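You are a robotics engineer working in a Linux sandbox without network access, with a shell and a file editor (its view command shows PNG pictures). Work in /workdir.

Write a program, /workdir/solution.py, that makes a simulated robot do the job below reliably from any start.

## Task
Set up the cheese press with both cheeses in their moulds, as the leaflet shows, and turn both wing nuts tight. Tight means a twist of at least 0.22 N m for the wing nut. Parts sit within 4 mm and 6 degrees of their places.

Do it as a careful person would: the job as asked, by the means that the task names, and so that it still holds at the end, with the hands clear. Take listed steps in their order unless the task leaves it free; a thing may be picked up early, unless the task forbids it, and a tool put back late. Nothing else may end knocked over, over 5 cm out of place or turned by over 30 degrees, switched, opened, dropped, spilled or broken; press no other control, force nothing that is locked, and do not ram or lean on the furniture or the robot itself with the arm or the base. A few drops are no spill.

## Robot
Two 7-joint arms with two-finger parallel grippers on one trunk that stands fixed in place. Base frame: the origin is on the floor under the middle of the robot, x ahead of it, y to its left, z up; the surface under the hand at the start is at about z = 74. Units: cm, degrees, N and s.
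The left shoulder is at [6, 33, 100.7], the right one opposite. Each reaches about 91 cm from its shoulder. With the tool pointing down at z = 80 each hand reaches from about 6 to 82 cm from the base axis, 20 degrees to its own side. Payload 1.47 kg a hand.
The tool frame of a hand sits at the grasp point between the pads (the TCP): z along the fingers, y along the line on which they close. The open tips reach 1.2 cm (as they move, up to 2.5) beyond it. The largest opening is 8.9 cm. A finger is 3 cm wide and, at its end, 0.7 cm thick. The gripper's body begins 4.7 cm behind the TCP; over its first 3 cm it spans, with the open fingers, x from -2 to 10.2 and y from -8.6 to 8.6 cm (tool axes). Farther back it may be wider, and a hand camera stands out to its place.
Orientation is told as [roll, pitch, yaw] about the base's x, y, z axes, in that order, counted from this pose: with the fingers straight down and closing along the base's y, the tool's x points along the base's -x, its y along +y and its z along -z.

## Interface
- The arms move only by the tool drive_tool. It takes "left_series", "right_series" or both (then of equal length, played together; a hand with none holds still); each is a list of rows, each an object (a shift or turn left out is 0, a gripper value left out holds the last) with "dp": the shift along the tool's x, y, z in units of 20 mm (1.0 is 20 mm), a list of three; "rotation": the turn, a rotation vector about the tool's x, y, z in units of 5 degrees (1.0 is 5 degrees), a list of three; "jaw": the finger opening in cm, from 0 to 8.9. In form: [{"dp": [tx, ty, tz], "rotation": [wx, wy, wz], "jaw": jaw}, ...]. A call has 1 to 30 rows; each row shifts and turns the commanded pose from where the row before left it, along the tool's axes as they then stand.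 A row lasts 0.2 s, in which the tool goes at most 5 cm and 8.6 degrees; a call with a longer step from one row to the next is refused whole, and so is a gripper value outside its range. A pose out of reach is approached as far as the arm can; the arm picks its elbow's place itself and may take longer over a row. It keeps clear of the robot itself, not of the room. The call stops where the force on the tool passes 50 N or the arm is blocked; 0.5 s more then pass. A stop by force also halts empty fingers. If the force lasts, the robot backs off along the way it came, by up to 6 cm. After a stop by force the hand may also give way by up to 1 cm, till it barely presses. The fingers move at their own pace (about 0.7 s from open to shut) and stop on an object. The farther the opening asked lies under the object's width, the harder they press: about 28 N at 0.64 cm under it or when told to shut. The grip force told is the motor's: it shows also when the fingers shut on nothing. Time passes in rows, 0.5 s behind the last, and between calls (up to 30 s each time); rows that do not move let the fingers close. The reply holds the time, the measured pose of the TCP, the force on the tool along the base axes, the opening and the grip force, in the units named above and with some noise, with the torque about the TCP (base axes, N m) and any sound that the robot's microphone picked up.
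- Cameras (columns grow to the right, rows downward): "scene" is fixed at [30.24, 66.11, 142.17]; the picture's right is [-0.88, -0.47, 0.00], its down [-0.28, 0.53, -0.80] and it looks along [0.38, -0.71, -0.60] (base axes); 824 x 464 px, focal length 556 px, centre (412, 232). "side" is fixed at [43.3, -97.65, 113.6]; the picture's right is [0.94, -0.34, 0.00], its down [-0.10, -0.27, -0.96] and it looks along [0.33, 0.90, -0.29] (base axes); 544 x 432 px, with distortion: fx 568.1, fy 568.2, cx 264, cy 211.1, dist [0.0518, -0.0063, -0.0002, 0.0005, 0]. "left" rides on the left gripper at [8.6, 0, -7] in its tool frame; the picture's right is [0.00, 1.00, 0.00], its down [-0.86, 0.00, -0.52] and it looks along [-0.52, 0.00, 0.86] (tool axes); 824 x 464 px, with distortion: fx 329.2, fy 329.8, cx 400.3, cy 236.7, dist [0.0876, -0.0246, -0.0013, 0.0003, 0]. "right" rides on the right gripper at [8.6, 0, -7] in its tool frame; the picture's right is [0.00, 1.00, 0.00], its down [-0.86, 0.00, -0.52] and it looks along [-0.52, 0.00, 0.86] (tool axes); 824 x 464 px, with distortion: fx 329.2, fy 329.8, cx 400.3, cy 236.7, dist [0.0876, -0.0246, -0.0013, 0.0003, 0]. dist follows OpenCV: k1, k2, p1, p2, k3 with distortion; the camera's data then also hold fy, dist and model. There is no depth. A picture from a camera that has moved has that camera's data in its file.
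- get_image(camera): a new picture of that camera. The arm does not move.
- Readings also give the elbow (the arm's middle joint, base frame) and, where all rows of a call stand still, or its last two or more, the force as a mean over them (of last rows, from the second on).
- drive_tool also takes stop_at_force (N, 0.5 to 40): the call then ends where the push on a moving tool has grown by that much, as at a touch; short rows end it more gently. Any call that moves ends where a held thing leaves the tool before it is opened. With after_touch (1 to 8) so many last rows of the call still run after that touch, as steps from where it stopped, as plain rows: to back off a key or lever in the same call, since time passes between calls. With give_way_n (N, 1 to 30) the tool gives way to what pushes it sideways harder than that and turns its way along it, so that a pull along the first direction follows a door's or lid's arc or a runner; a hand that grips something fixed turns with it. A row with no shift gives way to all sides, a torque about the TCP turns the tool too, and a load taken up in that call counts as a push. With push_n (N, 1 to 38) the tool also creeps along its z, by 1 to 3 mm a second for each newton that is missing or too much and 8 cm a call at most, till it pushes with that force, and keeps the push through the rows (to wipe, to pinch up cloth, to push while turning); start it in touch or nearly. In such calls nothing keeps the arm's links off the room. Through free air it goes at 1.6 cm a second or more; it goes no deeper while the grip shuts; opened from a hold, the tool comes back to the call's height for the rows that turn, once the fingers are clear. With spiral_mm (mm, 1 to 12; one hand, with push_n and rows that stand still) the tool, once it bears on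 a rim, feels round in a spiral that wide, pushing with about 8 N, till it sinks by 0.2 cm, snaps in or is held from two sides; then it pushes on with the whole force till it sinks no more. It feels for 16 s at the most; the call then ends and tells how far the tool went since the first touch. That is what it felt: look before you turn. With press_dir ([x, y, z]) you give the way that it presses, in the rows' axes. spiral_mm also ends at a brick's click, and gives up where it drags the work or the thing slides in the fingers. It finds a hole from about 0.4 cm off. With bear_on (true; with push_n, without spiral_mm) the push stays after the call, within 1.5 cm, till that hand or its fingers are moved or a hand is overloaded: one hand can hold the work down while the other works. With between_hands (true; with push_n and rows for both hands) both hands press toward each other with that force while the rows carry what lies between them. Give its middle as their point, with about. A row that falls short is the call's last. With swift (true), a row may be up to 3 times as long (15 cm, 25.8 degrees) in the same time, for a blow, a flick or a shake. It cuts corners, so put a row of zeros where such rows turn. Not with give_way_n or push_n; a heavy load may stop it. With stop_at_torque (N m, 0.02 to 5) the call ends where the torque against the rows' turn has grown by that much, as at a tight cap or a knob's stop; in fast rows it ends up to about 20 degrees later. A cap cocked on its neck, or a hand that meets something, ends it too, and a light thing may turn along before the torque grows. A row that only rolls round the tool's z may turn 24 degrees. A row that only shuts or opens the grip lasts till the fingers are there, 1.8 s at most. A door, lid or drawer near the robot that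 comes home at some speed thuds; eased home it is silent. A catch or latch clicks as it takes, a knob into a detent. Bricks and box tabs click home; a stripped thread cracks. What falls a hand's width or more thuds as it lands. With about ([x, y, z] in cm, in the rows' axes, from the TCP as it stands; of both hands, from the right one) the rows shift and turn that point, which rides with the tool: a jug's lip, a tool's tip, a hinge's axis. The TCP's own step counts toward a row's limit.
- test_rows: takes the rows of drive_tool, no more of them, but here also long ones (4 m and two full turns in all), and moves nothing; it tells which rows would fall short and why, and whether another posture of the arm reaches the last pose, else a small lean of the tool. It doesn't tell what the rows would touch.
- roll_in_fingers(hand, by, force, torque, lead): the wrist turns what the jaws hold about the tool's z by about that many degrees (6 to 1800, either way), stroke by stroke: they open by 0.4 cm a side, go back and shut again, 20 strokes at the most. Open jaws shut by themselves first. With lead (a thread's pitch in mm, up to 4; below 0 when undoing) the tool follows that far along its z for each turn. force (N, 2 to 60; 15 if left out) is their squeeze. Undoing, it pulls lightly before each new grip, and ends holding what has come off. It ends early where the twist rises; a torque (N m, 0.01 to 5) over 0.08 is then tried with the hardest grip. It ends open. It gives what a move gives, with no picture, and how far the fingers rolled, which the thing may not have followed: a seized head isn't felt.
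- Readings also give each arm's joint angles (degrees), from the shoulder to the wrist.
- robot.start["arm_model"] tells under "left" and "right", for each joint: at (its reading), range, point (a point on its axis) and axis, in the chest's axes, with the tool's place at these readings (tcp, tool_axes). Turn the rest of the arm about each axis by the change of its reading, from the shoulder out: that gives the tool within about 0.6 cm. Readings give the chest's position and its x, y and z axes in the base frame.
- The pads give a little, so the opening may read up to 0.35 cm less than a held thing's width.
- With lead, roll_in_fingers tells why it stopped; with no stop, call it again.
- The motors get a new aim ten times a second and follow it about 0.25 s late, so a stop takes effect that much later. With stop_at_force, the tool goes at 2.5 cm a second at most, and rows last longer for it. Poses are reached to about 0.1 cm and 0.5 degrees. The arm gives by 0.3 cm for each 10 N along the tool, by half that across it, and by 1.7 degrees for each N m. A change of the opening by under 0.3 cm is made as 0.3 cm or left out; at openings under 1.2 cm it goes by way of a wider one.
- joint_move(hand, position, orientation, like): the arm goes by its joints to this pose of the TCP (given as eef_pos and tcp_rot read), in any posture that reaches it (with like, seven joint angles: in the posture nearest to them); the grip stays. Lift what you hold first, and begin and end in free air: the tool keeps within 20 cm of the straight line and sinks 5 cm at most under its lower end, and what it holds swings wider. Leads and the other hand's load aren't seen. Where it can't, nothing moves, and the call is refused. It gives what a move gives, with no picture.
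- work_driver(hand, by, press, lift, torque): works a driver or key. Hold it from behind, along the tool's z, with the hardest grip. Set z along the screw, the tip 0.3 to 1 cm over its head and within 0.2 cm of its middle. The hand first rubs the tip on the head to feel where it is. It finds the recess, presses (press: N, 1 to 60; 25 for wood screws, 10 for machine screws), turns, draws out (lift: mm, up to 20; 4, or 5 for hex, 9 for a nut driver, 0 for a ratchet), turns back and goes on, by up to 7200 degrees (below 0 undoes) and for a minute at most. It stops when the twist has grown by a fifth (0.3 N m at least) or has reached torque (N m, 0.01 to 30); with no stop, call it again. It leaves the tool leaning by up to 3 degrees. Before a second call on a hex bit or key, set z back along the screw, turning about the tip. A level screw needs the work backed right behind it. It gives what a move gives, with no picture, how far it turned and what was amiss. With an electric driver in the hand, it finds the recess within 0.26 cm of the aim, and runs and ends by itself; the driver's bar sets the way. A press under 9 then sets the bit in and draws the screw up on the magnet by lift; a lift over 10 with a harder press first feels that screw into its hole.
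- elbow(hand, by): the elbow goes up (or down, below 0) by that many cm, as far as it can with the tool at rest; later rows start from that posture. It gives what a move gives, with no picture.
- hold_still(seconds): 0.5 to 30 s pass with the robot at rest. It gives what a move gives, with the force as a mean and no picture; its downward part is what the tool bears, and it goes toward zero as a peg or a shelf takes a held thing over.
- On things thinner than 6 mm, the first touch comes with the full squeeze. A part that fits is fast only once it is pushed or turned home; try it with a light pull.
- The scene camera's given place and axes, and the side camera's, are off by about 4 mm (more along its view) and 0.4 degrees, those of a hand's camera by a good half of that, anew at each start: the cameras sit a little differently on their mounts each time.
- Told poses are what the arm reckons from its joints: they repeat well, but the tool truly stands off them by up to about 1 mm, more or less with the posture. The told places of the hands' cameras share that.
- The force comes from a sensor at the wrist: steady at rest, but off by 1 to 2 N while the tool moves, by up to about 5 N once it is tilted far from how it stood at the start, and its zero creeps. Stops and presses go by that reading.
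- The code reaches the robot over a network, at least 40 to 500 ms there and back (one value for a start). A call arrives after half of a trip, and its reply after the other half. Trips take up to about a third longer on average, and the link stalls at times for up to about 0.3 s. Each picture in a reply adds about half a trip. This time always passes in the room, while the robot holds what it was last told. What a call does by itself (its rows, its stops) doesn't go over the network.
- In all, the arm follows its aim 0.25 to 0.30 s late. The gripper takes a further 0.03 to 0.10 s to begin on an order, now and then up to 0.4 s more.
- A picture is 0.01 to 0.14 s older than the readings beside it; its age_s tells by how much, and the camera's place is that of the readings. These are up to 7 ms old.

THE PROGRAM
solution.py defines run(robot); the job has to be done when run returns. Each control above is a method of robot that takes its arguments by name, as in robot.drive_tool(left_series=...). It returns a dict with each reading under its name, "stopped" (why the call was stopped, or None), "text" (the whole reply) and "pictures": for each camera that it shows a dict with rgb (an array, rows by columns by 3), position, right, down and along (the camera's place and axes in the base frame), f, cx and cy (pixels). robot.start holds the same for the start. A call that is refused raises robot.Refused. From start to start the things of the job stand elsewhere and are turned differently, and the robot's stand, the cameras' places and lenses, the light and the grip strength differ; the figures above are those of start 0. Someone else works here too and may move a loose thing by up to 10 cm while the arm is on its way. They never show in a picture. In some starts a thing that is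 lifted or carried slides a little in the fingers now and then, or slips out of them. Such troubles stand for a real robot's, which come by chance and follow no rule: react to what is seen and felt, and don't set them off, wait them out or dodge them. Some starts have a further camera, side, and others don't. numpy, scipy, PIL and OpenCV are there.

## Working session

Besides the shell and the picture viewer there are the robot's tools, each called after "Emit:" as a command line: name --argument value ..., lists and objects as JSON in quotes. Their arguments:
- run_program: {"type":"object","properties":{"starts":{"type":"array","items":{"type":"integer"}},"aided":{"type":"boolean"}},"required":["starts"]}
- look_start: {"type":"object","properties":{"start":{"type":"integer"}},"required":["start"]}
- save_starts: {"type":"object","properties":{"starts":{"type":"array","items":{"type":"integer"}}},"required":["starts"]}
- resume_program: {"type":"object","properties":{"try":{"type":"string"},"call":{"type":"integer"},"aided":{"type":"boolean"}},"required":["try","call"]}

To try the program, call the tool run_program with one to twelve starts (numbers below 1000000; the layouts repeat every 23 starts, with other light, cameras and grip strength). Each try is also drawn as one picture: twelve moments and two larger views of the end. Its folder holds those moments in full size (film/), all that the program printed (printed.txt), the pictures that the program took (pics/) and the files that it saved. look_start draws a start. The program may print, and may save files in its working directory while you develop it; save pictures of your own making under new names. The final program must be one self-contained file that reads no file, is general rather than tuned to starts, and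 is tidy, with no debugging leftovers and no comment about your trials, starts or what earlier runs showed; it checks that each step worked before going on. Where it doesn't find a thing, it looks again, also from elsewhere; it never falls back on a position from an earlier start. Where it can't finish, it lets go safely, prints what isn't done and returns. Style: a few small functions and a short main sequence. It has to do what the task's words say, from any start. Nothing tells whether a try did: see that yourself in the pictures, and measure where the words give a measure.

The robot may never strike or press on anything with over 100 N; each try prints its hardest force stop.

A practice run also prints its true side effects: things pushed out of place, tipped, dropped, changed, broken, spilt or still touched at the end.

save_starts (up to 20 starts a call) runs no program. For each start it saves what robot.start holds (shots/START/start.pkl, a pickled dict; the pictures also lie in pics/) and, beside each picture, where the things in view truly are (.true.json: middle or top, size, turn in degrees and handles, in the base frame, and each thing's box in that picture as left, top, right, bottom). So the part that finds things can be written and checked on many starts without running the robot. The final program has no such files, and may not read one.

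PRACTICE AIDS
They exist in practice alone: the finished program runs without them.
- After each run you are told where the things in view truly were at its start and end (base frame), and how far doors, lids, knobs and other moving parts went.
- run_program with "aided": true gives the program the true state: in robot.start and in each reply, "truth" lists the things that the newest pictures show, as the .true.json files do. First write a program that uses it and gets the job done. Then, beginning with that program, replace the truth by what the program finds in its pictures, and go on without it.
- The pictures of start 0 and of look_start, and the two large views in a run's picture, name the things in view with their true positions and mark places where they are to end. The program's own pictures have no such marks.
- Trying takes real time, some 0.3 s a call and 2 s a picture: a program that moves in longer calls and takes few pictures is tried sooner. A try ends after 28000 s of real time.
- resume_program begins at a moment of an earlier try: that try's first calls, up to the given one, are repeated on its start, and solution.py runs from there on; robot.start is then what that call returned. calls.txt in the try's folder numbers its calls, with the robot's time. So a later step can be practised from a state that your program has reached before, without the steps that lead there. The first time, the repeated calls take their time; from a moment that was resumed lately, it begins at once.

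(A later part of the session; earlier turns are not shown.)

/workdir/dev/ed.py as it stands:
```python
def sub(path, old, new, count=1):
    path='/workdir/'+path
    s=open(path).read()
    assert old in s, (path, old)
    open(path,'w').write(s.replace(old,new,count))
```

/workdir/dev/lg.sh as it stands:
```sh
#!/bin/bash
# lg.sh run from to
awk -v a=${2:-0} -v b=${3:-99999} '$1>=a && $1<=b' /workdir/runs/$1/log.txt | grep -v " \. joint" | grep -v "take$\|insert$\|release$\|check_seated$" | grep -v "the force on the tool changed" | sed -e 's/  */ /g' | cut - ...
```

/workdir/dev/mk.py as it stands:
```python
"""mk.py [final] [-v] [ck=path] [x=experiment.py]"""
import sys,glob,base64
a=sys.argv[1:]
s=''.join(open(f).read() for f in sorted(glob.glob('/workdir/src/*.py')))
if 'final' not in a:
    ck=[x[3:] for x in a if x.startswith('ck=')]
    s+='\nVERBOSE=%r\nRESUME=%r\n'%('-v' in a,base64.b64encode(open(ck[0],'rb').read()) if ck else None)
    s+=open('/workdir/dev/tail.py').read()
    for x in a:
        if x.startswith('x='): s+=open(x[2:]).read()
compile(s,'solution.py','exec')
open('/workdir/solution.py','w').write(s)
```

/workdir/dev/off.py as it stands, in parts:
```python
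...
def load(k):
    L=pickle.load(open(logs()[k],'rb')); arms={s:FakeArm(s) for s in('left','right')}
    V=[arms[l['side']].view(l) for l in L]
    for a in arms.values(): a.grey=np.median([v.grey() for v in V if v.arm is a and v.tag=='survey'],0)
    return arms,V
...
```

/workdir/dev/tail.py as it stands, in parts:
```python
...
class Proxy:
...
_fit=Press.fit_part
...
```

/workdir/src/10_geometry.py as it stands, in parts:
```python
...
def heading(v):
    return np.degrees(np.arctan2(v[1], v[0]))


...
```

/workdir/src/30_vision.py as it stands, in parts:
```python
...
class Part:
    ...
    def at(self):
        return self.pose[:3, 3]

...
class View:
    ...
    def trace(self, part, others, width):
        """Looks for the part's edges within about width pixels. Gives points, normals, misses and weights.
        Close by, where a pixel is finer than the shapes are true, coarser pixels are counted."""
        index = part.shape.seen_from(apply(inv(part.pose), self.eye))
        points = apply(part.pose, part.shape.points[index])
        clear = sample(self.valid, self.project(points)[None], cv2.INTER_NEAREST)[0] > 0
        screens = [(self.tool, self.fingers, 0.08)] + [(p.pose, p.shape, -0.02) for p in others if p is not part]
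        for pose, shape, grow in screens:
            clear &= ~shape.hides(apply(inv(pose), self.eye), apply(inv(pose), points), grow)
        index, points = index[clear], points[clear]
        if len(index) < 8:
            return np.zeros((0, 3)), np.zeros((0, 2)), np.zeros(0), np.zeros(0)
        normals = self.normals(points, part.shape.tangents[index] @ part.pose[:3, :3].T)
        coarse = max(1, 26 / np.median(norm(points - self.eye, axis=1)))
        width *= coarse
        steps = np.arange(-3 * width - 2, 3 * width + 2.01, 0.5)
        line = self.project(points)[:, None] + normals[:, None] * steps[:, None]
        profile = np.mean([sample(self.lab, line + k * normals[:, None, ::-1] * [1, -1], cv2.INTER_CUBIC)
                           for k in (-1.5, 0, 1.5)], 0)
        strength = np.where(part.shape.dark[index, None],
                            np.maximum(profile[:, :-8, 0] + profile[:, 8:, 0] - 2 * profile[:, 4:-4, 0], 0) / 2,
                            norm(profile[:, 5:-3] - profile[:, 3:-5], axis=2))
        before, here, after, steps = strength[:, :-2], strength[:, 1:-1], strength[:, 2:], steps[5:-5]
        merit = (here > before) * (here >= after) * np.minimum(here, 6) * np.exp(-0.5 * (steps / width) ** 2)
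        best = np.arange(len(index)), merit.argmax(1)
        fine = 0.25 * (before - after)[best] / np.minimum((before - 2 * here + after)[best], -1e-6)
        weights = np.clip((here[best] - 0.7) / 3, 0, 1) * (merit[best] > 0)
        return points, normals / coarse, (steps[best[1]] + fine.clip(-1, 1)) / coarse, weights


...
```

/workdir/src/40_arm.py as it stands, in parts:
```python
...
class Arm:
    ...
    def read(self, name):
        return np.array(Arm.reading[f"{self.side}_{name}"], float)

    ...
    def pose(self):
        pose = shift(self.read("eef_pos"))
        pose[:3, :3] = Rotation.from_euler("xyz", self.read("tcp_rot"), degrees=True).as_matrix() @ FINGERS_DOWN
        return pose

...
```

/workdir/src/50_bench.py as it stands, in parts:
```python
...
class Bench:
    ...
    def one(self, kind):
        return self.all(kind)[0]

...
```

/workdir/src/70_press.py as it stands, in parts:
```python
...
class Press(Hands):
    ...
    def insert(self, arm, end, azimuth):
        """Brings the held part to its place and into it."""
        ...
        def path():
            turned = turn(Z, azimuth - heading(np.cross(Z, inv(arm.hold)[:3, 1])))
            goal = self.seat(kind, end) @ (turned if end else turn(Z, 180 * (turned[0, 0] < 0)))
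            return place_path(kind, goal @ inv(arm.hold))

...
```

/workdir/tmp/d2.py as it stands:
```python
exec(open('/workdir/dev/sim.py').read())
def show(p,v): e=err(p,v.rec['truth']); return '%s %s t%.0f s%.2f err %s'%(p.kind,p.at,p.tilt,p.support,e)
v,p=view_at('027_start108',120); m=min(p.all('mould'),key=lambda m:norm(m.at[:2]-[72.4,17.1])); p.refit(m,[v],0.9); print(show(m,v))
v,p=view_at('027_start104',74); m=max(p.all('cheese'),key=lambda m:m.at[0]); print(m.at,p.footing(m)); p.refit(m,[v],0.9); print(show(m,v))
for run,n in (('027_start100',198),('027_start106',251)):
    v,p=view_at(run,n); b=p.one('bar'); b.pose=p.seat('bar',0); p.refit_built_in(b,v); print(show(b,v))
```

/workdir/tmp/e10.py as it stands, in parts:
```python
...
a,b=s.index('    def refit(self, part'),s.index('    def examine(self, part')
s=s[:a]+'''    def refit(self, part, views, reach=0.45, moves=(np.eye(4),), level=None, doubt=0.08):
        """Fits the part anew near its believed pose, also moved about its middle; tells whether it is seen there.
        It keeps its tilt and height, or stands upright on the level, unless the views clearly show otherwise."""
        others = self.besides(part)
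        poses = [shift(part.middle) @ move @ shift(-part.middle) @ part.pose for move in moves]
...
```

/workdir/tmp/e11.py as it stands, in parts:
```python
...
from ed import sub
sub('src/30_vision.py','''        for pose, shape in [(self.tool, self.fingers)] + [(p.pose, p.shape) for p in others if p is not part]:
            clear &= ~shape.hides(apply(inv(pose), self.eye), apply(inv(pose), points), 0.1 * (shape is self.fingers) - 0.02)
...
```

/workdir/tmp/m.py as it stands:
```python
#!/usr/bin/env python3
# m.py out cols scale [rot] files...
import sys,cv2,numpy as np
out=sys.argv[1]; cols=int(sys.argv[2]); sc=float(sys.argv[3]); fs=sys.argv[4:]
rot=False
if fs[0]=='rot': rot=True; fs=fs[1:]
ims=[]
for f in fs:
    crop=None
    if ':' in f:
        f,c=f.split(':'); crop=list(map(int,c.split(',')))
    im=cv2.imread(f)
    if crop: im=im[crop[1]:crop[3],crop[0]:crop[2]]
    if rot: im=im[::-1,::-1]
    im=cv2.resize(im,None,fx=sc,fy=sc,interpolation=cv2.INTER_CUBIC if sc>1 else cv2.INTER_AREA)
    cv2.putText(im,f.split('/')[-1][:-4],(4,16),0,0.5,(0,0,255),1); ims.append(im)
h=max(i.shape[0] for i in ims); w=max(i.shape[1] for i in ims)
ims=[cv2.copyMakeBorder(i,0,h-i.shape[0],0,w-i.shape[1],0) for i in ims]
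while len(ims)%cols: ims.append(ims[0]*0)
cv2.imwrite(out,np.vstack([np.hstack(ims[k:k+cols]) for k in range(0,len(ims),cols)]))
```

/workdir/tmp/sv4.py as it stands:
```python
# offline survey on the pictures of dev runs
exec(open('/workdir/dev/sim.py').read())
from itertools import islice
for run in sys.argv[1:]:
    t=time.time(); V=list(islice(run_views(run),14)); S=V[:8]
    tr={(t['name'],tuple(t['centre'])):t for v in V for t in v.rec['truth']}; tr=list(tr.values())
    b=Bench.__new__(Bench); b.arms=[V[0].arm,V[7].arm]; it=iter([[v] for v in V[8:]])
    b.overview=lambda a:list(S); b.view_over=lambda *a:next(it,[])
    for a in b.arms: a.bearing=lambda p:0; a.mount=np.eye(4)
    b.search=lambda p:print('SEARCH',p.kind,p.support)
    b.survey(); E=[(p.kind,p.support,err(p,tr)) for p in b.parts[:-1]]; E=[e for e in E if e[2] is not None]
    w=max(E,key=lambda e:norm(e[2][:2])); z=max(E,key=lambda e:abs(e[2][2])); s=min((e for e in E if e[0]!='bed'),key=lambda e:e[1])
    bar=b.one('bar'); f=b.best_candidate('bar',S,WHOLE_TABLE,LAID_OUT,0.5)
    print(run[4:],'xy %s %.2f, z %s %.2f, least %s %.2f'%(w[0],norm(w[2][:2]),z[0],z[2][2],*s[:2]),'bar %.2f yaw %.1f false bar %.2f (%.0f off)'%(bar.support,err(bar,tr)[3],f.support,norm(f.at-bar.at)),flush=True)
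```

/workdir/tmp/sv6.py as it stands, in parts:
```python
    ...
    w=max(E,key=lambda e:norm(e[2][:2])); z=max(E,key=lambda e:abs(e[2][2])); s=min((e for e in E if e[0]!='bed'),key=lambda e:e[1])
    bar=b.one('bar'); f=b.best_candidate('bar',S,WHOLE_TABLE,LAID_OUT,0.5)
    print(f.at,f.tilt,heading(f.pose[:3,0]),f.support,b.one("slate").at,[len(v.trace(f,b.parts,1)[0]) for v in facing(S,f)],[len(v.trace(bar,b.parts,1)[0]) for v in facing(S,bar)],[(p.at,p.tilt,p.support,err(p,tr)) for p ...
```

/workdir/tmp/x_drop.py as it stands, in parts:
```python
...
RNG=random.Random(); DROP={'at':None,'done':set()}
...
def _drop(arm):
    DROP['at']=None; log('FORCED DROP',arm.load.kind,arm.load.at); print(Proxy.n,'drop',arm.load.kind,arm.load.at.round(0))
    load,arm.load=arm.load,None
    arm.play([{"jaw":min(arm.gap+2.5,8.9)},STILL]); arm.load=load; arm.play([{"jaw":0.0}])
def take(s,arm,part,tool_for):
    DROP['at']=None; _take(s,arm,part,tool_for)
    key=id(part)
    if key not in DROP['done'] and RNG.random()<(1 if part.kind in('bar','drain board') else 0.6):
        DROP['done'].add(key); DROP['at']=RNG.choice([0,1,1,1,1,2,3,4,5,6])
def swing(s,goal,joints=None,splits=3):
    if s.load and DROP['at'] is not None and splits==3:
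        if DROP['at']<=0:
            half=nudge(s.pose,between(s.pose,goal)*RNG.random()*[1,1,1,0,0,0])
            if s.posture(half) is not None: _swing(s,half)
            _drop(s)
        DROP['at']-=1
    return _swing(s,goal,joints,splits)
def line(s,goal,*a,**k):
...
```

View /workdir/tmp/a121.png

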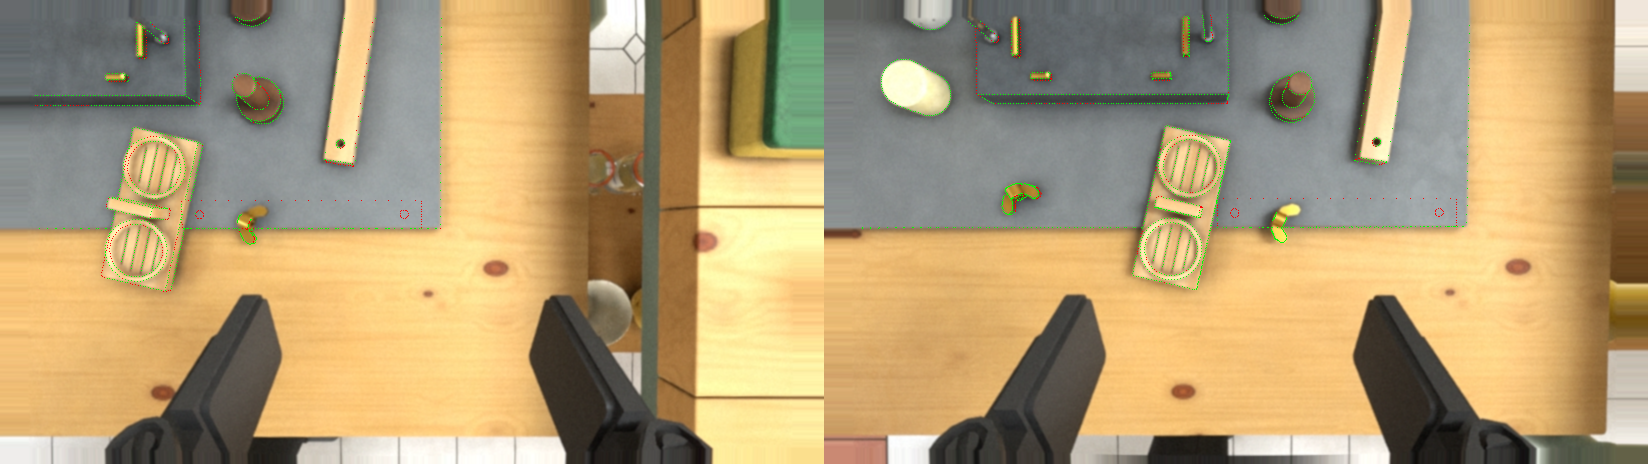

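```bash
cd /workdir && export OMP_NUM_THREADS=1; python3 - <<'E'
s=open('tmp/sv4.py').read()
s=s.replace("    bar=b.one('bar'); f=","""    _fit=fit
    def fit(parts,views,*a,**k):
        _fit(parts,views,*a,**k); q=parts[0]
        if q.support>0.4: print(q.at,'t%.1f y%.0f s%.2f'%(q.tilt,heading(q.pose[:3,0]),q.support),[len(v.trace(q,b.parts,1)[0]) for v in views],bool(k))
    bar=b.one('bar'); f=""")
open('tmp/sv6.py','w').write(s)
E
python3 tmp/sv6.py 028_start121
```

```text
[ 50.11 -20.38  74.31] t0.4 y90 s0.83 [110, 110, 92] False
start121 xy mould 0.12, z mould 0.12, least wing nut 0.77 bar 0.85 yaw -0.5 false bar 0.83 (20 off)
```

```bash
cd /workdir && python3 - <<'E'
import sys; sys.path.insert(0,'/workdir/dev')
from ed import sub
sub('src/30_vision.py','''        screens = [(self.tool, self.fingers, 0.08)] + [(p.pose, p.shape, -0.02) for p in others if p is not part]
        for pose, shape, grow in screens:
''','''        screens = [(p.pose, p.shape, -0.02) for p in others if p is not part and p.kind != "slate"]
        for pose, shape, grow in screens + [(self.tool, self.fingers, 0.08)]:
''')
s=open('/workdir/tmp/x_drop.py').read()
s=s.replace("""        DROP['at']-=1
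    return _swing""","""        else: DROP['at']-=1
    return _swing""").replace("""        DROP['at']-=1
    return _line""","""        else: DROP['at']-=1
    return _line""")
s=s.replace("RNG.choice([0,1,1,1,1,2,3,4,5,6])","RNG.choice([1,1,1,1,1,2,3,4])").replace("*RNG.random()*[1,1,1,0,0,0]","*RNG.random()**0.6*[1,1,1,0,0,0]").replace("else 0.6)","else 0.5)")
s=s.replace("print(Proxy.n,'drop',arm.load.kind,arm.load.at.round(0))","")
s+='''
_persist=persist
persist=lambda step,recover,attempts=9:_persist(step,recover,attempts)
import builtins
def print(*a,**k):
    if not (len(a)>1 and (a[1]=='search' or 'heard' in str(a[1]) or 'slipped' in str(a[-1]))): builtins.print(*a,**k)
'''
open('/workdir/tmp/x_drop.py','w').write(s)
E
export OMP_NUM_THREADS=1; (python3 tmp/sv4.py 028_start121 028_start116 028_start127 027_start102 > tmp/o1.txt 2>&1 &) ; python3 tmp/sv4.py 024_start35 021_start15 027_start104 028_start111 > tmp/o2.txt 2>&1; python3 tmp/d2.py; cat tmp/o1.txt tmp/o2.txt; python3 dev/mk.py x=tmp/x_drop.py
```

```text
mould [72.35 17.03 74.9 ] t0 s0.86 err [-0.15 -0.07  0.    0.    0.  ]
[78.05 26.61 74.9 ] None
cheese [78.33 27.19 74.48] t13 s0.81 err [  0.13   0.19  -0.27   0.   -10.92]
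bar [63.06  4.16 87.  ] t0 s0.75 err [-0.14  0.06  0.    0.54  0.  ]
bar [67.14 -3.35 87.  ] t0 s0.72 err [0.04 0.05 0.   0.34 0.  ]
start121 xy mould 0.12, z mould 0.12, least wing nut 0.77 bar 0.85 yaw -0.5 false bar 0.31 (20 off)
SEARCH wing nut 0.47654566
start116 xy wing nut 0.60, z wing nut 0.20, least wing nut 0.48 bar 0.89 yaw -0.0 false bar 0.26 (3 off)
start127 xy wing nut 0.25, z wing nut 0.25, least wing nut 0.52 bar 0.92 yaw 0.1 false bar 0.28 (5 off)
start102 xy wing nut 0.27, z wing nut 0.25, least wing nut 0.60 bar 0.80 yaw -0.5 false bar 0.25 (54 off)
start35 xy wing nut 0.14, z wing nut 0.25, least wing nut 0.55 bar 0.74 yaw -0.0 false bar 0.27 (5 off)
start15 xy bar 0.09, z wing nut 0.15, least wing nut 0.79 bar 0.91 yaw 0.2 false bar 0.31 (37 off)
start104 xy wing nut 0.11, z cheese -0.13, least wing nut 0.68 bar 0.88 yaw 0.2 false bar 0.34 (60 off)
start111 xy drain board 0.11, z slate 0.05, least wing nut 0.68 bar 0.93 yaw 0.3 false bar 0.35 (37 off)
```

Emit:
run_program --starts '[0,1,2,5,7,8,9,13,14,17]' --aided true

```text
start 0: the program ran to its end; ended at 811 s after 388 calls; force stops 0; side effects: none; picture: runs/030_start0/film.png
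truly, at the start (base frame, cm): press bed middle [67.9, -11.1, 82.4], turned 87.0 degrees; drain board middle [50.1, -3.7, 76.8], turned -9.0 degrees; cheese mould middle [73.0, 11.3, 77.7], turned 93.0 degrees; small round cheese middle [64.0, 11.5, 76.7], turned -90.0 degrees; follower middle [74.5, -29.5, 77.3], turned -90.0 degrees; cheese mould middle [81.7, 26.1, 77.7], turned -3.0 degrees; small round cheese middle [63.1, 28.0, 76.7], turned -120.0 degrees; follower middle [63.8, -30.8, 77.3], turned -68.0 degrees; press bar middle [77.5, -41.0, 75.7], turned -17.0 degrees; wing nut middle [46.5, 6.9, 74.9], turned -31.0 degrees; wing nut middle [53.2, -24.6, 75.8], turned 83.0 degrees; cheese press parts board middle [65.5, -9.5, 74.4], turned -90.0 degrees
truly, at the end (base frame, cm): press bed middle [67.9, -11.1, 82.4], turned 87.0 degrees; drain board middle [68.0, -11.1, 79.5], turned -93.0 degrees; cheese mould middle [81.1, -12.2, 77.8], turned -179.0 degrees; small round cheese middle [68.2, -6.4, 80.4], turned -12.0 degrees; follower middle [74.5, -29.5, 77.3], turned -90.0 degrees; cheese mould middle [67.8, -15.9, 81.4], turned -76.0 degrees; small round cheese middle [67.8, -16.0, 80.4], turned -141.0 degrees; follower middle [63.8, -30.8, 77.3], turned -68.0 degrees; press bar middle [77.5, -41.0, 75.7], turned -17.0 degrees; wing nut middle [46.5, 6.9, 74.9], turned -31.0 degrees; wing nut middle [53.2, -24.8, 75.8], turned 83.0 degrees; sponge middle [58.5, -75.5, 89.6]
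47 trouble insert stopped in row 4 (right hand): the force on the tool changed by as much as was asked; the commanded pose now lies on the row's line, as far along as the tool got
100 trouble fit_part the cheese is not where it was
290 trouble shove the mould can't be got at
302 trouble shove the mould can't be got at
314 trouble shove the mould can't be got at
326 trouble shove the mould can't be got at
338 trouble shove the mould can't be got at
350 trouble shove the mould can't be got at
362 trouble shove the mould can't be got at
374 trouble shove the mould can't be got at
386 trouble shove the mould can't be got at
Stopped because the mould can't be got at. Not done: the left mould, the left follower, the right follower, the bar, the right wing nut, the left wing nut, tightening the wing nuts.
calls 388 sim 810.8 real 1111

start 1: the program ran to its end; ended at 1429 s after 639 calls; force stops 0; side effects: none; picture: runs/030_start1/film.png
truly, at the start (base frame, cm): press bed middle [64.0, 0.5, 82.4], turned -90.0 degrees; drain board middle [44.7, -0.9, 76.8], turned 111.0 degrees; cheese mould middle [67.7, 22.2, 77.7], turned 50.0 degrees; small round cheese middle [59.0, 21.5, 76.7], turned -90.0 degrees; follower middle [72.5, -18.5, 77.3], turned 73.0 degrees; cheese mould middle [71.6, 36.5, 77.7], turned 169.0 degrees; small round cheese middle [59.0, 38.2, 76.7], turned -76.0 degrees; follower middle [60.0, -19.5, 77.3], turned -90.0 degrees; press bar middle [66.0, -34.9, 75.7], turned 154.0 degrees; wing nut middle [51.0, 33.5, 75.8], turned -142.0 degrees; wing nut middle [42.3, -16.1, 75.0], turned -72.0 degrees; cheese press parts board middle [60.5, 0.5, 74.4], turned -90.0 degrees
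truly, at the end (base frame, cm): press bed middle [64.0, 0.5, 82.4], turned -90.0 degrees; drain board middle [63.9, 0.6, 79.5], turned 90.0 degrees; cheese mould middle [64.0, -4.2, 81.4], turned 8.0 degrees; small round cheese middle [64.0, 5.4, 80.4], turned 168.0 degrees; follower middle [64.0, -4.2, 84.6], turned 61.0 degrees; cheese mould middle [63.9, 5.4, 81.4], turned 33.0 degrees; small round cheese middle [63.9, -4.2, 80.4], turned 131.0 degrees; follower middle [64.0, 5.3, 84.6], turned -75.0 degrees; press bar middle [63.9, 0.5, 87.8], turned -90.0 degrees; wing nut middle [32.9, 22.9, 74.8], turned -96.0 degrees; wing nut middle [64.0, -11.1, 90.5], turned -16.0 degrees; sponge middle [53.5, -65.5, 89.6]; coffee bean beaker middle [39.0, -75.0, 92.0], turned 90.0 degrees
136 trouble search stopped in row 3 (left hand): the held thing left the tool; the commanded pose is now the measured one
189 trouble fit_part the mould lies otherwise than it seemed
259 trouble fit_part the mould lies otherwise than it seemed
577 trouble shove the wing nut can't be got at
583 trouble shove the wing nut can't be got at
589 trouble shove the wing nut can't be got at
595 trouble shove the wing nut can't be got at
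601 trouble shove the wing nut can't be got at
613 trouble shove the wing nut can't be got at
625 trouble shove the wing nut can't be got at
637 trouble shove the wing nut can't be got at
Stopped because the wing nut can't be got at. Not done: the left wing nut, tightening the wing nuts.
calls 639 sim 1429.2 real 1910

start 2: the program ran to its end; ended at 811 s after 382 calls; force stops 0; side effects: none; picture: runs/030_start2/film.png
truly, at the start (base frame, cm): press bed middle [68.2, -3.8, 82.4], turned -90.0 degrees; drain board middle [49.5, -6.8, 76.8], turned -78.0 degrees; cheese mould middle [73.7, 17.2, 77.7], turned -90.0 degrees; small round cheese middle [63.2, 17.2, 76.7], turned -90.0 degrees; follower middle [77.0, -21.7, 77.3], turned 97.0 degrees; cheese mould middle [72.7, 33.5, 77.7], turned -141.0 degrees; small round cheese middle [75.7, 24.6, 76.7], turned 94.0 degrees; follower middle [64.1, -23.8, 77.3], turned -90.0 degrees; press bar middle [75.6, -34.9, 75.7], turned -154.0 degrees; wing nut middle [55.6, 12.3, 75.8], turned 72.0 degrees; wing nut middle [54.0, -20.0, 75.8], turned 77.0 degrees; cheese press parts board middle [64.7, -3.8, 74.4], turned -90.0 degrees
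truly, at the end (base frame, cm): press bed middle [68.2, -3.8, 82.4], turned -90.0 degrees; drain board middle [68.2, -3.8, 79.5], turned -90.0 degrees; cheese mould middle [68.2, -8.7, 81.4], turned -151.0 degrees; small round cheese middle [68.4, 1.0, 80.4], turned 160.0 degrees; follower middle [77.0, -21.7, 77.3], turned 97.0 degrees; cheese mould middle [49.5, 37.6, 77.8], turned 91.0 degrees; small round cheese middle [68.2, -8.6, 80.4], turned 152.0 degrees; follower middle [64.1, -23.8, 77.3], turned -90.0 degrees; press bar middle [75.6, -34.9, 75.7], turned -154.0 degrees; wing nut middle [55.7, 12.6, 75.8], turned 72.0 degrees; wing nut middle [54.1, -19.7, 75.8], turned 77.0 degrees; sponge middle [58.5, -70.5, 89.6]
141 trouble fit_part the cheese lies otherwise than it seemed
155 trouble fit_part the cheese lies otherwise than it seemed
284 trouble fit_part the mould lies otherwise than it seemed
296 trouble fit_part the mould lies otherwise than it seemed
308 trouble fit_part the mould lies otherwise than it seemed
320 trouble fit_part the mould lies otherwise than it seemed
332 trouble fit_part the mould lies otherwise than it seemed
344 trouble fit_part the mould lies otherwise than it seemed
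356 trouble fit_part the mould lies otherwise than it seemed
368 trouble fit_part the mould lies otherwise than it seemed
380 trouble fit_part the mould lies otherwise than it seemed
Stopped because the mould lies otherwise than it seemed. Not done: the left mould, the left follower, the right follower, the bar, the right wing nut, the left wing nut, tightening the wing nuts.
calls 382 sim 811.3 real 1011

start 5: the program ran to its end; ended at 1866 s after 751 calls; force stops 0; side effects: none; picture: runs/030_start5/film.png
truly, at the start (base frame, cm): press bed middle [69.0, 0.5, 82.4], turned -90.0 degrees; drain board middle [48.1, 19.3, 76.8], turned 9.0 degrees; cheese mould middle [72.9, 20.5, 77.7], turned 52.0 degrees; small round cheese middle [63.6, 19.8, 76.7], turned -19.0 degrees; follower middle [75.1, -18.1, 77.3], turned 46.0 degrees; cheese mould middle [80.8, 29.6, 77.7], turned -19.0 degrees; small round cheese middle [64.0, 31.0, 76.7], turned -90.0 degrees; follower middle [65.0, -19.5, 77.3], turned -90.0 degrees; press bar middle [69.9, -38.2, 75.7], turned -81.0 degrees; wing nut middle [58.6, 38.3, 75.8], turned 18.0 degrees; wing nut middle [55.3, -23.1, 75.8], turned -45.0 degrees; cheese press parts board middle [65.5, 0.5, 74.4], turned -90.0 degrees
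truly, at the end (base frame, cm): press bed middle [69.0, 0.5, 82.4], turned -90.0 degrees; drain board middle [69.0, 0.5, 79.5], turned 90.0 degrees; cheese mould middle [69.1, -4.4, 81.4], turned 7.0 degrees; small round cheese middle [69.1, -4.4, 80.4], turned 26.0 degrees; follower middle [53.8, 0.8, 77.3], turned 88.0 degrees; cheese mould middle [69.1, 5.3, 81.4], turned 36.0 degrees; small round cheese middle [69.1, 5.3, 80.4], turned -135.0 degrees; follower middle [70.7, 5.9, 85.1], turned -59.0 degrees; press bar middle [69.9, -38.2, 75.7], turned -81.0 degrees; wing nut middle [58.8, 38.4, 75.8], turned 18.0 degrees; wing nut middle [55.4, -23.3, 75.8], turned -45.0 degrees; sponge middle [58.5, -65.5, 89.6]; coffee bean beaker middle [44.0, -75.0, 92.0], turned 90.0 degrees
279 trouble inspect the follower is not where it was
533 trouble fit_part there is no way to take the follower to its place
671 trouble fit_part the follower lies otherwise than it seemed
683 trouble fit_part the follower lies otherwise than it seemed
690 trouble fit_part the follower is not where it was
750 trouble search the follower can't be found
Stopped because the follower can't be found. Not done: the left follower, the right follower, the bar, the right wing nut, the left wing nut, tightening the wing nuts.
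calls 751 sim 1865.3 real 2093

start 7: the program ran to its end; ended at 1622 s after 861 calls; force stops 0; side effects: cp mould0 on the floor; picture: runs/030_start7/film.png
truly, at the start (base frame, cm): press bed middle [64.0, 0.5, 82.4], turned -90.0 degrees; drain board middle [45.3, 0.4, 76.8], turned 37.0 degrees; cheese mould middle [69.5, 21.5, 77.7], turned -90.0 degrees; small round cheese middle [59.8, 18.8, 76.7], turned 29.0 degrees; follower middle [69.5, -19.5, 77.3], turned -90.0 degrees; cheese mould middle [76.5, 34.0, 77.7], turned 71.0 degrees; small round cheese middle [61.5, 33.1, 76.7], turned -128.0 degrees; follower middle [60.0, -19.5, 77.3], turned -90.0 degrees; press bar middle [61.9, -28.3, 75.7], turned 9.0 degrees; wing nut middle [52.6, 25.5, 75.8], turned -164.0 degrees; wing nut middle [40.4, -12.9, 74.9], turned -179.0 degrees; cheese press parts board middle [60.5, 0.5, 74.4], turned -90.0 degrees
truly, at the end (base frame, cm): press bed middle [64.0, 0.5, 82.4], turned -90.0 degrees; drain board middle [64.0, 0.5, 79.5], turned 90.0 degrees; cheese mould middle [89.6, 60.2, 2.9], turned 18.0 degrees; small round cheese middle [64.0, 5.4, 80.4], turned 88.0 degrees; follower middle [69.5, -19.5, 77.3], turned -90.0 degrees; cheese mould middle [64.1, -4.3, 81.4], turned -15.0 degrees; small round cheese middle [64.1, -4.2, 80.4], turned -28.0 degrees; follower middle [60.0, -19.5, 77.3], turned -90.0 degrees; press bar middle [61.9, -28.3, 75.7], turned 9.0 degrees; wing nut middle [52.8, 25.5, 75.8], turned -164.0 degrees; wing nut middle [40.4, -12.9, 74.9], turned -179.0 degrees; sponge middle [53.5, -65.5, 89.6]; coffee bean beaker middle [39.0, -75.0, 92.0], turned 90.0 degrees
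218 trouble search the mould can't be found
278 trouble search the mould can't be found
338 trouble search the mould can't be found
390 trouble inspect the mould is not where it was
452 trouble search the mould can't be found
512 trouble search the mould can't be found
559 trouble inspect the mould is not where it was
620 trouble search the mould can't be found
680 trouble search the mould can't be found
740 trouble search the mould can't be found
800 trouble search the mould can't be found
860 trouble search the mould can't be found
Stopped because the mould can't be found. Not done: the left mould, the left follower, the right follower, the bar, the right wing nut, the left wing nut, tightening the wing nuts.
calls 861 sim 1621.9 real 2045

start 8: the program ran to its end; ended at 1107 s after 569 calls; force stops 0; side effects: cp mould1 is still touched; cp drain was dropped, not set down; cp cheese0 was dropped, not set down; cp cheese1 was dropped, not set down; picture: runs/030_start8/film.png
truly, at the start (base frame, cm): press bed middle [63.1, 4.0, 82.4], turned -91.0 degrees; drain board middle [45.6, 5.3, 76.8], turned -2.0 degrees; cheese mould middle [73.0, 25.2, 77.7], turned 2.0 degrees; small round cheese middle [57.8, 23.9, 76.7], turned 89.0 degrees; follower middle [68.4, -16.1, 77.3], turned -91.0 degrees; cheese mould middle [69.2, 40.3, 77.7], turned 98.0 degrees; small round cheese middle [60.0, 40.6, 76.7], turned -144.0 degrees; follower middle [60.9, -16.5, 77.3], turned -87.0 degrees; press bar middle [59.8, -33.6, 75.7], turned 150.0 degrees; wing nut middle [53.7, 40.4, 75.8], turned -117.0 degrees; wing nut middle [54.6, -13.4, 75.8], turned -3.0 degrees; cheese press parts board middle [59.6, 4.1, 74.4], turned -91.0 degrees
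truly, at the end (base frame, cm): press bed middle [63.1, 4.0, 82.4], turned -91.0 degrees; drain board middle [63.2, 4.0, 79.5], turned 89.0 degrees; cheese mould middle [61.9, 1.0, 83.0], turned -79.0 degrees; small round cheese middle [63.4, -1.3, 80.4], turned -8.0 degrees; follower middle [68.4, -16.1, 77.3], turned -91.0 degrees; cheese mould middle [16.9, 34.4, 76.7], turned -180.0 degrees; small round cheese middle [63.4, 8.9, 80.4], turned 109.0 degrees; follower middle [60.9, -16.5, 77.3], turned -87.0 degrees; press bar middle [59.8, -33.6, 75.7], turned 150.0 degrees; wing nut middle [53.8, 40.6, 75.8], turned -117.0 degrees; wing nut middle [54.9, -13.4, 75.8], turned -3.0 degrees; sponge middle [53.5, -60.5, 89.6]; coffee bean beaker middle [39.0, -70.0, 92.0], turned 90.0 degrees
116 trouble fit_part the cheese lies otherwise than it seemed
168 trouble inspect the cheese is not where it was
288 trouble search the mould can't be found
348 trouble search the mould can't be found
408 trouble search the mould can't be found
468 trouble search the mould can't be found
524 trouble inspect the mould is not where it was
555 trouble shove the mould can't be got at
567 trouble inspect the mould is not where it was
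Stopped because the mould is not where it was. Not done: the right mould, the left mould, the left follower, the right follower, the bar, the right wing nut, the left wing nut, tightening the wing nuts.
calls 569 sim 1107.3 real 1683

start 9: the program ran to its end; ended at 1237 s after 590 calls; force stops 0; side effects: none; picture: runs/030_start9/film.png
truly, at the start (base frame, cm): press bed middle [63.6, -8.9, 82.4], turned -89.0 degrees; drain board middle [46.4, -10.2, 76.8], turned 72.0 degrees; cheese mould middle [65.9, 9.5, 77.7], turned -172.0 degrees; small round cheese middle [58.3, 12.0, 76.7], turned -89.0 degrees; follower middle [69.3, -28.9, 77.3], turned -89.0 degrees; cheese mould middle [74.6, 22.1, 77.7], turned 178.0 degrees; small round cheese middle [57.6, 27.6, 76.7], turned 98.0 degrees; follower middle [59.8, -29.0, 77.3], turned -89.0 degrees; press bar middle [61.7, -43.1, 75.7], turned 173.0 degrees; wing nut middle [40.3, 14.9, 74.9], turned 179.0 degrees; wing nut middle [45.3, -24.2, 75.8], turned -112.0 degrees; cheese press parts board middle [60.1, -9.0, 74.4], turned -89.0 degrees
truly, at the end (base frame, cm): press bed middle [63.6, -8.9, 82.4], turned -89.0 degrees; drain board middle [63.5, -8.9, 79.5], turned 90.0 degrees; cheese mould middle [63.6, -13.7, 81.4], turned 169.0 degrees; small round cheese middle [63.7, -13.7, 80.4], turned -105.0 degrees; follower middle [63.6, -13.7, 84.6], turned -103.0 degrees; cheese mould middle [63.4, -4.1, 81.4], turned -125.0 degrees; small round cheese middle [63.6, -4.1, 80.4], turned 109.0 degrees; follower middle [63.5, -4.0, 84.6], turned -70.0 degrees; press bar middle [63.6, -9.0, 87.8], turned -90.0 degrees; wing nut middle [63.4, 2.7, 90.5], turned 151.0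 degrees; wing nut middle [63.7, -20.5, 90.5], turned 166.0 degrees; sponge middle [53.5, -75.5, 89.6]
77 trouble fit_part the cheese is not where it was
157 trouble fit_part the cheese lies otherwise than it seemed
243 trouble search stopped in row 3 (right hand): the held thing left the tool; the commanded pose is now the measured one
466 trouble inspect the wing nut is not where it was
479 trouble inspect the wing nut is not where it was
built
calls 590 sim 1236.8 real 1576

start 13: the program ran to its end; ended at 1185 s after 568 calls; force stops 0; side effects: cp bar was dropped, not set down; cp cheese1 was dropped, not set down; cp drain was dropped, not set down; picture: runs/030_start13/film.png
truly, at the start (base frame, cm): press bed middle [69.0, 0.5, 82.4], turned -90.0 degrees; drain board middle [51.3, 6.5, 76.8], turned 89.0 degrees; cheese mould middle [74.5, 21.5, 77.7], turned -90.0 degrees; small round cheese middle [64.0, 21.5, 76.7], turned -90.0 degrees; follower middle [74.5, -19.5, 77.3], turned -90.0 degrees; cheese mould middle [72.7, 35.1, 77.7], turned -48.0 degrees; small round cheese middle [81.2, 37.1, 76.7], turned -2.0 degrees; follower middle [66.0, -18.1, 77.3], turned 175.0 degrees; press bar middle [74.1, -29.3, 75.7], turned -10.0 degrees; wing nut middle [46.3, 18.8, 74.9], turned -124.0 degrees; wing nut middle [53.4, -23.8, 75.8], turned 82.0 degrees; coffee bean beaker middle [44.0, -75.0, 92.0], turned 90.0 degrees; sponge middle [58.5, -65.5, 89.6]; cheese press parts board middle [65.5, 0.5, 74.4], turned -90.0 degrees
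truly, at the end (base frame, cm): press bed middle [69.0, 0.5, 82.4], turned -90.0 degrees; drain board middle [69.1, 0.5, 79.5], turned 90.0 degrees; cheese mould middle [69.0, -4.3, 81.4], turned -150.0 degrees; small round cheese middle [69.1, -4.3, 80.4], turned -109.0 degrees; follower middle [69.1, -4.3, 84.6], turned -148.0 degrees; cheese mould middle [69.1, 5.3, 81.4], turned -5.0 degrees; small round cheese middle [69.2, 5.3, 80.4], turned -40.0 degrees; follower middle [69.1, 5.3, 84.6], turned 56.0 degrees; press bar middle [69.0, 0.4, 87.8], turned 90.0 degrees; wing nut middle [69.0, 12.1, 90.5], turned 120.0 degrees; wing nut middle [69.0, -11.1, 90.5], turned -15.0 degrees; sponge middle [58.5, -65.5, 89.6]; coffee bean beaker middle [44.0, -75.0, 92.0], turned 90.0 degrees
solution.py:386: RuntimeWarning: divide by zero encountered in divide
  v = np.clip(v / w, 0, view.size[1] - 1) + layer.astype(np.float32)
solution.py:387: RuntimeWarning: divide by zero encountered in divide
  row[near] = cv2.remap(stack, u / w, v, cv2.INTER_NEAREST).mean(1)
451 trouble fit_part the wing nut lies otherwise than it seemed
built
calls 568 sim 1184.7 real 1609

start 14: the program ran to its end; ended at 1385 s after 715 calls; force stops 0; side effects: none; picture: runs/030_start14/film.png
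truly, at the start (base frame, cm): press bed middle [67.1, -3.4, 82.4], turned -103.0 degrees; drain board middle [43.8, -13.2, 76.8], turned 166.0 degrees; cheese mould middle [69.5, 16.5, 77.7], turned -90.0 degrees; small round cheese middle [59.0, 16.5, 76.7], turned -90.0 degrees; follower middle [69.5, -24.5, 77.3], turned -90.0 degrees; cheese mould middle [77.0, 30.2, 77.7], turned -142.0 degrees; small round cheese middle [61.4, 28.6, 76.7], turned -177.0 degrees; follower middle [58.3, -22.5, 77.3], turned 94.0 degrees; press bar middle [59.3, -42.6, 75.7], turned 103.0 degrees; wing nut middle [51.9, 2.8, 75.8], turned 148.0 degrees; wing nut middle [48.5, -2.8, 75.8], turned -179.0 degrees; cheese press parts board middle [60.5, -4.5, 74.4], turned -90.0 degrees
truly, at the end (base frame, cm): press bed middle [67.1, -3.4, 82.4], turned -103.0 degrees; drain board middle [67.1, -3.3, 79.5], turned 77.0 degrees; cheese mould middle [66.1, -8.0, 81.4], turned -148.0 degrees; small round cheese middle [66.1, -8.0, 80.4], turned -59.0 degrees; follower middle [69.5, -24.5, 77.3], turned -90.0 degrees; cheese mould middle [68.2, 1.4, 81.4], turned 22.0 degrees; small round cheese middle [68.3, 1.3, 80.4], turned -157.0 degrees; follower middle [24.6, 9.9, 75.9], turned 41.0 degrees; press bar middle [59.3, -42.6, 75.7], turned 103.0 degrees; wing nut middle [51.7, 3.0, 75.8], turned 148.0 degrees; wing nut middle [48.2, -2.8, 75.8], turned -180.0 degrees; sponge middle [53.5, -70.5, 89.6]
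294 trouble search the follower can't be found
354 trouble search the follower can't be found
414 trouble search the follower can't be found
474 trouble search the follower can't be found
534 trouble search the follower can't be found
594 trouble search the follower can't be found
654 trouble search the follower can't be found
714 trouble search the follower can't be found
Stopped because the follower can't be found. Not done: the left follower, the right follower, the bar, the right wing nut, the left wing nut, tightening the wing nuts.
calls 715 sim 1384.5 real 1877

start 17: the program ran to its end; ended at 1570 s after 522 calls; force stops 0; side effects: none; picture: runs/030_start17/film.png
truly, at the start (base frame, cm): press bed middle [66.2, 0.7, 82.4], turned 104.0 degrees; drain board middle [46.1, -0.7, 76.8], turned 92.0 degrees; cheese mould middle [69.1, 21.5, 77.7], turned -91.0 degrees; small round cheese middle [58.6, 21.7, 76.7], turned -91.0 degrees; follower middle [68.5, -19.5, 77.3], turned -91.0 degrees; cheese mould middle [78.3, 30.8, 77.5], turned -89.0 degrees; small round cheese middle [61.4, 35.9, 76.7], turned 127.0 degrees; follower middle [59.0, -19.4, 77.3], turned -91.0 degrees; press bar middle [66.5, -33.5, 75.7], turned -148.0 degrees; wing nut middle [41.2, 22.8, 74.9], turned 130.0 degrees; wing nut middle [41.4, -12.8, 74.9], turned -13.0 degrees; coffee bean beaker middle [39.0, -75.0, 92.0], turned 90.0 degrees; sponge middle [53.5, -65.5, 89.6]; cheese press parts board middle [59.8, 0.6, 74.4], turned -91.0 degrees
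truly, at the end (base frame, cm): press bed middle [66.2, 0.7, 82.4], turned 104.0 degrees; drain board middle [50.6, -0.9, 76.8], turned 93.0 degrees; cheese mould middle [69.1, 21.5, 77.7], turned -91.0 degrees; small round cheese middle [58.6, 21.7, 76.7], turned -91.0 degrees; follower middle [68.5, -19.5, 77.3], turned -91.0 degrees; cheese mould middle [78.3, 30.8, 77.5], turned -89.0 degrees; small round cheese middle [61.4, 35.9, 76.7], turned 127.0 degrees; follower middle [59.0, -19.4, 77.3], turned -91.0 degrees; press bar middle [66.5, -33.5, 75.7], turned -148.0 degrees; wing nut middle [41.2, 22.8, 74.9], turned 130.0 degrees; wing nut middle [41.4, -12.8, 74.9], turned -13.0 degrees; sponge middle [53.5, -65.5, 89.6]; coffee bean beaker middle [39.0, -75.0, 92.0], turned 90.0 degrees
101 trouble search the drain board can't be found
161 trouble search the drain board can't be found
221 trouble search the drain board can't be found
281 trouble search the drain board can't be found
341 trouble search the drain board can't be found
401 trouble search the drain board can't be found
461 trouble search the drain board can't be found
521 trouble search the drain board can't be found
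Stopped because the drain board can't be found. Not done: the drain board, the right cheese, the left cheese, the right mould, the left mould, the left follower, the right follower, the bar, the right wing nut, the left wing nut, tightening the wing nuts.
calls 522 sim 1569.5 real 2312
```

```bash
cd /workdir && export OMP_NUM_THREADS=1; cat > tmp/pic.py <<'E'
# pic.py out run:n ... -> montage of the raw pictures at (or next after) call n
import pickle,glob,os,sys,subprocess
F=[]
for a in sys.argv[2:]:
    run,n=a.split(':'); d=f'/workdir/runs/{run}/'; recs=pickle.load(open(d+'views.pkl','rb'))
    files=sorted((f for f in glob.glob(d+'pics/*.png') if not os.path.basename(f).startswith('000_')),key=lambda f:int(os.path.basename(f).split('_')[0]))[-len(recs):]
    F.append(next(f for r,f in zip(recs,files) if r['n']>=int(n)))
subprocess.run(['python3','/workdir/tmp/m.py',sys.argv[1],'3','0.55']+F)
E
python3 tmp/pic.py tmp/a.png 030_start0:285 030_start1:572 030_start2:280 030_start5:275 030_start17:44 030_start14:262; for x in "0 270 290" "1 560 577" "2 270 296" "5 262 290" "17 38 52"; do set -- $x; echo "--- $1"; bash dev/lg.sh 030_start$1 $2 $3 | grep -v "recover\|==\|heard\| \. " | cut -c1-135 | head -12; done
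```

```text
--- 0
 276 596 refit mould [ 67.04 -12.33 84.2 ] y-77.7 t0.0 s0.86 err [-0.06 -0.13 0. ] yaw 0.0 tilt 0
 276 596 refit drain board [ 67.93 -11.23 77.6 ] y87.1 t0.0 s0.85 err [-0.07 -0.13 0. ] yaw 0.1 tilt 0
 276 596 refit cheese [ 67.73 -16.09 78.6 ] y-17.4 t0.0 s0.82 err [-0.07 -0.09 0. ] yaw 0.0 tilt 0
 280 610 feel left 0.48 mould [ 67.74 -15.98 78.57] y-77.7 t0.0 s0.86 err [-0.06 -0.08 -0.03] yaw 0.0 tilt 0
 283 613 refit mould [ 67.75 -15.98 78.6 ] y-79.1 t0.0 s0.89 err [-0.05 -0.08 0. ] yaw 0.0 tilt 0
 283 613 refit drain board [ 67.94 -11.24 77.6 ] y87.1 t0.0 s0.84 err [-0.06 -0.14 0. ] yaw 0.1 tilt 0
 283 613 plan None
 283 613 inspect
 290 629 refit mould [81.04 -9.35 77.8 ] y1.1 t89.6 s0.88 err [-0.01 0.05 0.02] yaw 0.0 tilt 90
 290 629 shove
 290 629 TROUBLE in shove the mould can't be got at
 290 629 search mould
--- 1
 560 1239 refit wing nut [60.89 11.5 92.71] y-174.4 t2.5 s0.24 err [-3.16 22.6 3.41] yaw 21.6 tilt 0
 560 1239 candidate wing nut [58.41 6.98 78.41] y92.9 t65.0 s0.36 err [ -4.51 18.13 -11.58] yaw -71.1 tilt 0
 560 1239 candidate wing nut [60.31 6.4 78.32] y118.5 t11.0 s0.47 err [ -3.63 17.28 -11. ] yaw -45.5 tilt 0
 577 1274 candidate wing nut [67.49 -5.75 77.86] y97.3 t8.2 s0.54 err [ 3.42 5.19 -11.45] yaw -66.7 tilt 0
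 577 1274 plan None
 577 1274 inspect
 577 1274 shove
 577 1274 TROUBLE in shove the wing nut can't be got at
 577 1274 search wing nut
--- 2
 272 604 refit mould [68.22 -8.8 78.6 ] y-61.1 t0.0 s0.90 err [ 0.02 -0.1 0. ] yaw 0.0 tilt 0
 272 604 refit drain board [68.2 -3.94 77.6 ] y89.7 t0.0 s0.80 err [-0. -0.14 0. ] yaw -0.3 tilt 0
 272 604 plan None
 272 604 inspect
 278 615 refit mould [52.37 37.49 77.87] y90.1 t90.9 s0.90 err [ 0.07 -0.12 0.02] yaw 0.0 tilt 89
 284 627 refit mould [46.84 37.5 77.77] y90.0 t88.9 s0.71 err [ 0.14 -0.1 0.03] yaw 0.0 tilt 89
 284 627 TROUBLE in fit_part the mould lies otherwise than it seemed
 284 627 plan None
 284 627 inspect
 290 638 refit mould [52.36 37.48 77.87] y90.2 t91.0 s0.90 err [ 0.07 -0.12 0.02] yaw 0.0 tilt 89
 296 649 refit mould [46.82 37.51 77.77] y90.0 t88.9 s0.72 err [ 0.12 -0.09 0.03] yaw 0.0 tilt 89
 296 649 TROUBLE in fit_part the mould lies otherwise than it seemed
--- 5
 265 684 set_down
 267 689 FORCED DROP follower [53.35 0.5 94.25]
 269 692 search follower
 275 703 refit follower [53.29 0.4 94.25] y37.2 t0.0 s0.10 err [ 2.29 2.3 19.35] yaw 0.0 tilt 0
 275 703 candidate follower [50.98 -1.92 74.9 ] y-2.5 t0.0 s0.84 err [-0.02 -0.02 0. ] yaw 0.0 tilt 0
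 275 703 plan None
 275 703 inspect
 279 717 refit follower [68.53 4.78 84.86] y120.2 t106.5 s0.50 err [-0.19 0.05 -1.02] yaw 0.0 tilt 75
 279 717 examine failed
 279 717 TROUBLE in inspect the follower is not where it was
 279 717 search follower
 286 731 refit follower [68.56 4.85 84.55] y117.5 t75.8 s0.77 err [-0.08 0.04 -0.06] yaw 0.0 tilt 75
--- 17
 39 130 FORCED DROP drain board [60.78 -0.42 94.73]
 41 133 search drain board
 47 143 refit drain board [60.79 -0.36 94.81] y92.6 t0.2 s0.14 err [10.2 0.55 19.91] yaw -0.4 tilt 180
 47 143 candidate drain board [50.62 -0.93 77.72] y93.1 t1.0 s0.30 err [-0.01 -0.01 2.82] yaw 0.1 tilt 180
 47 143 candidate drain board [50.55 -0.92 77.5 ] y-86.7 t3.2 s0.21 err [ 0.05 -0. 2.59] yaw 0.3 tilt 180
```

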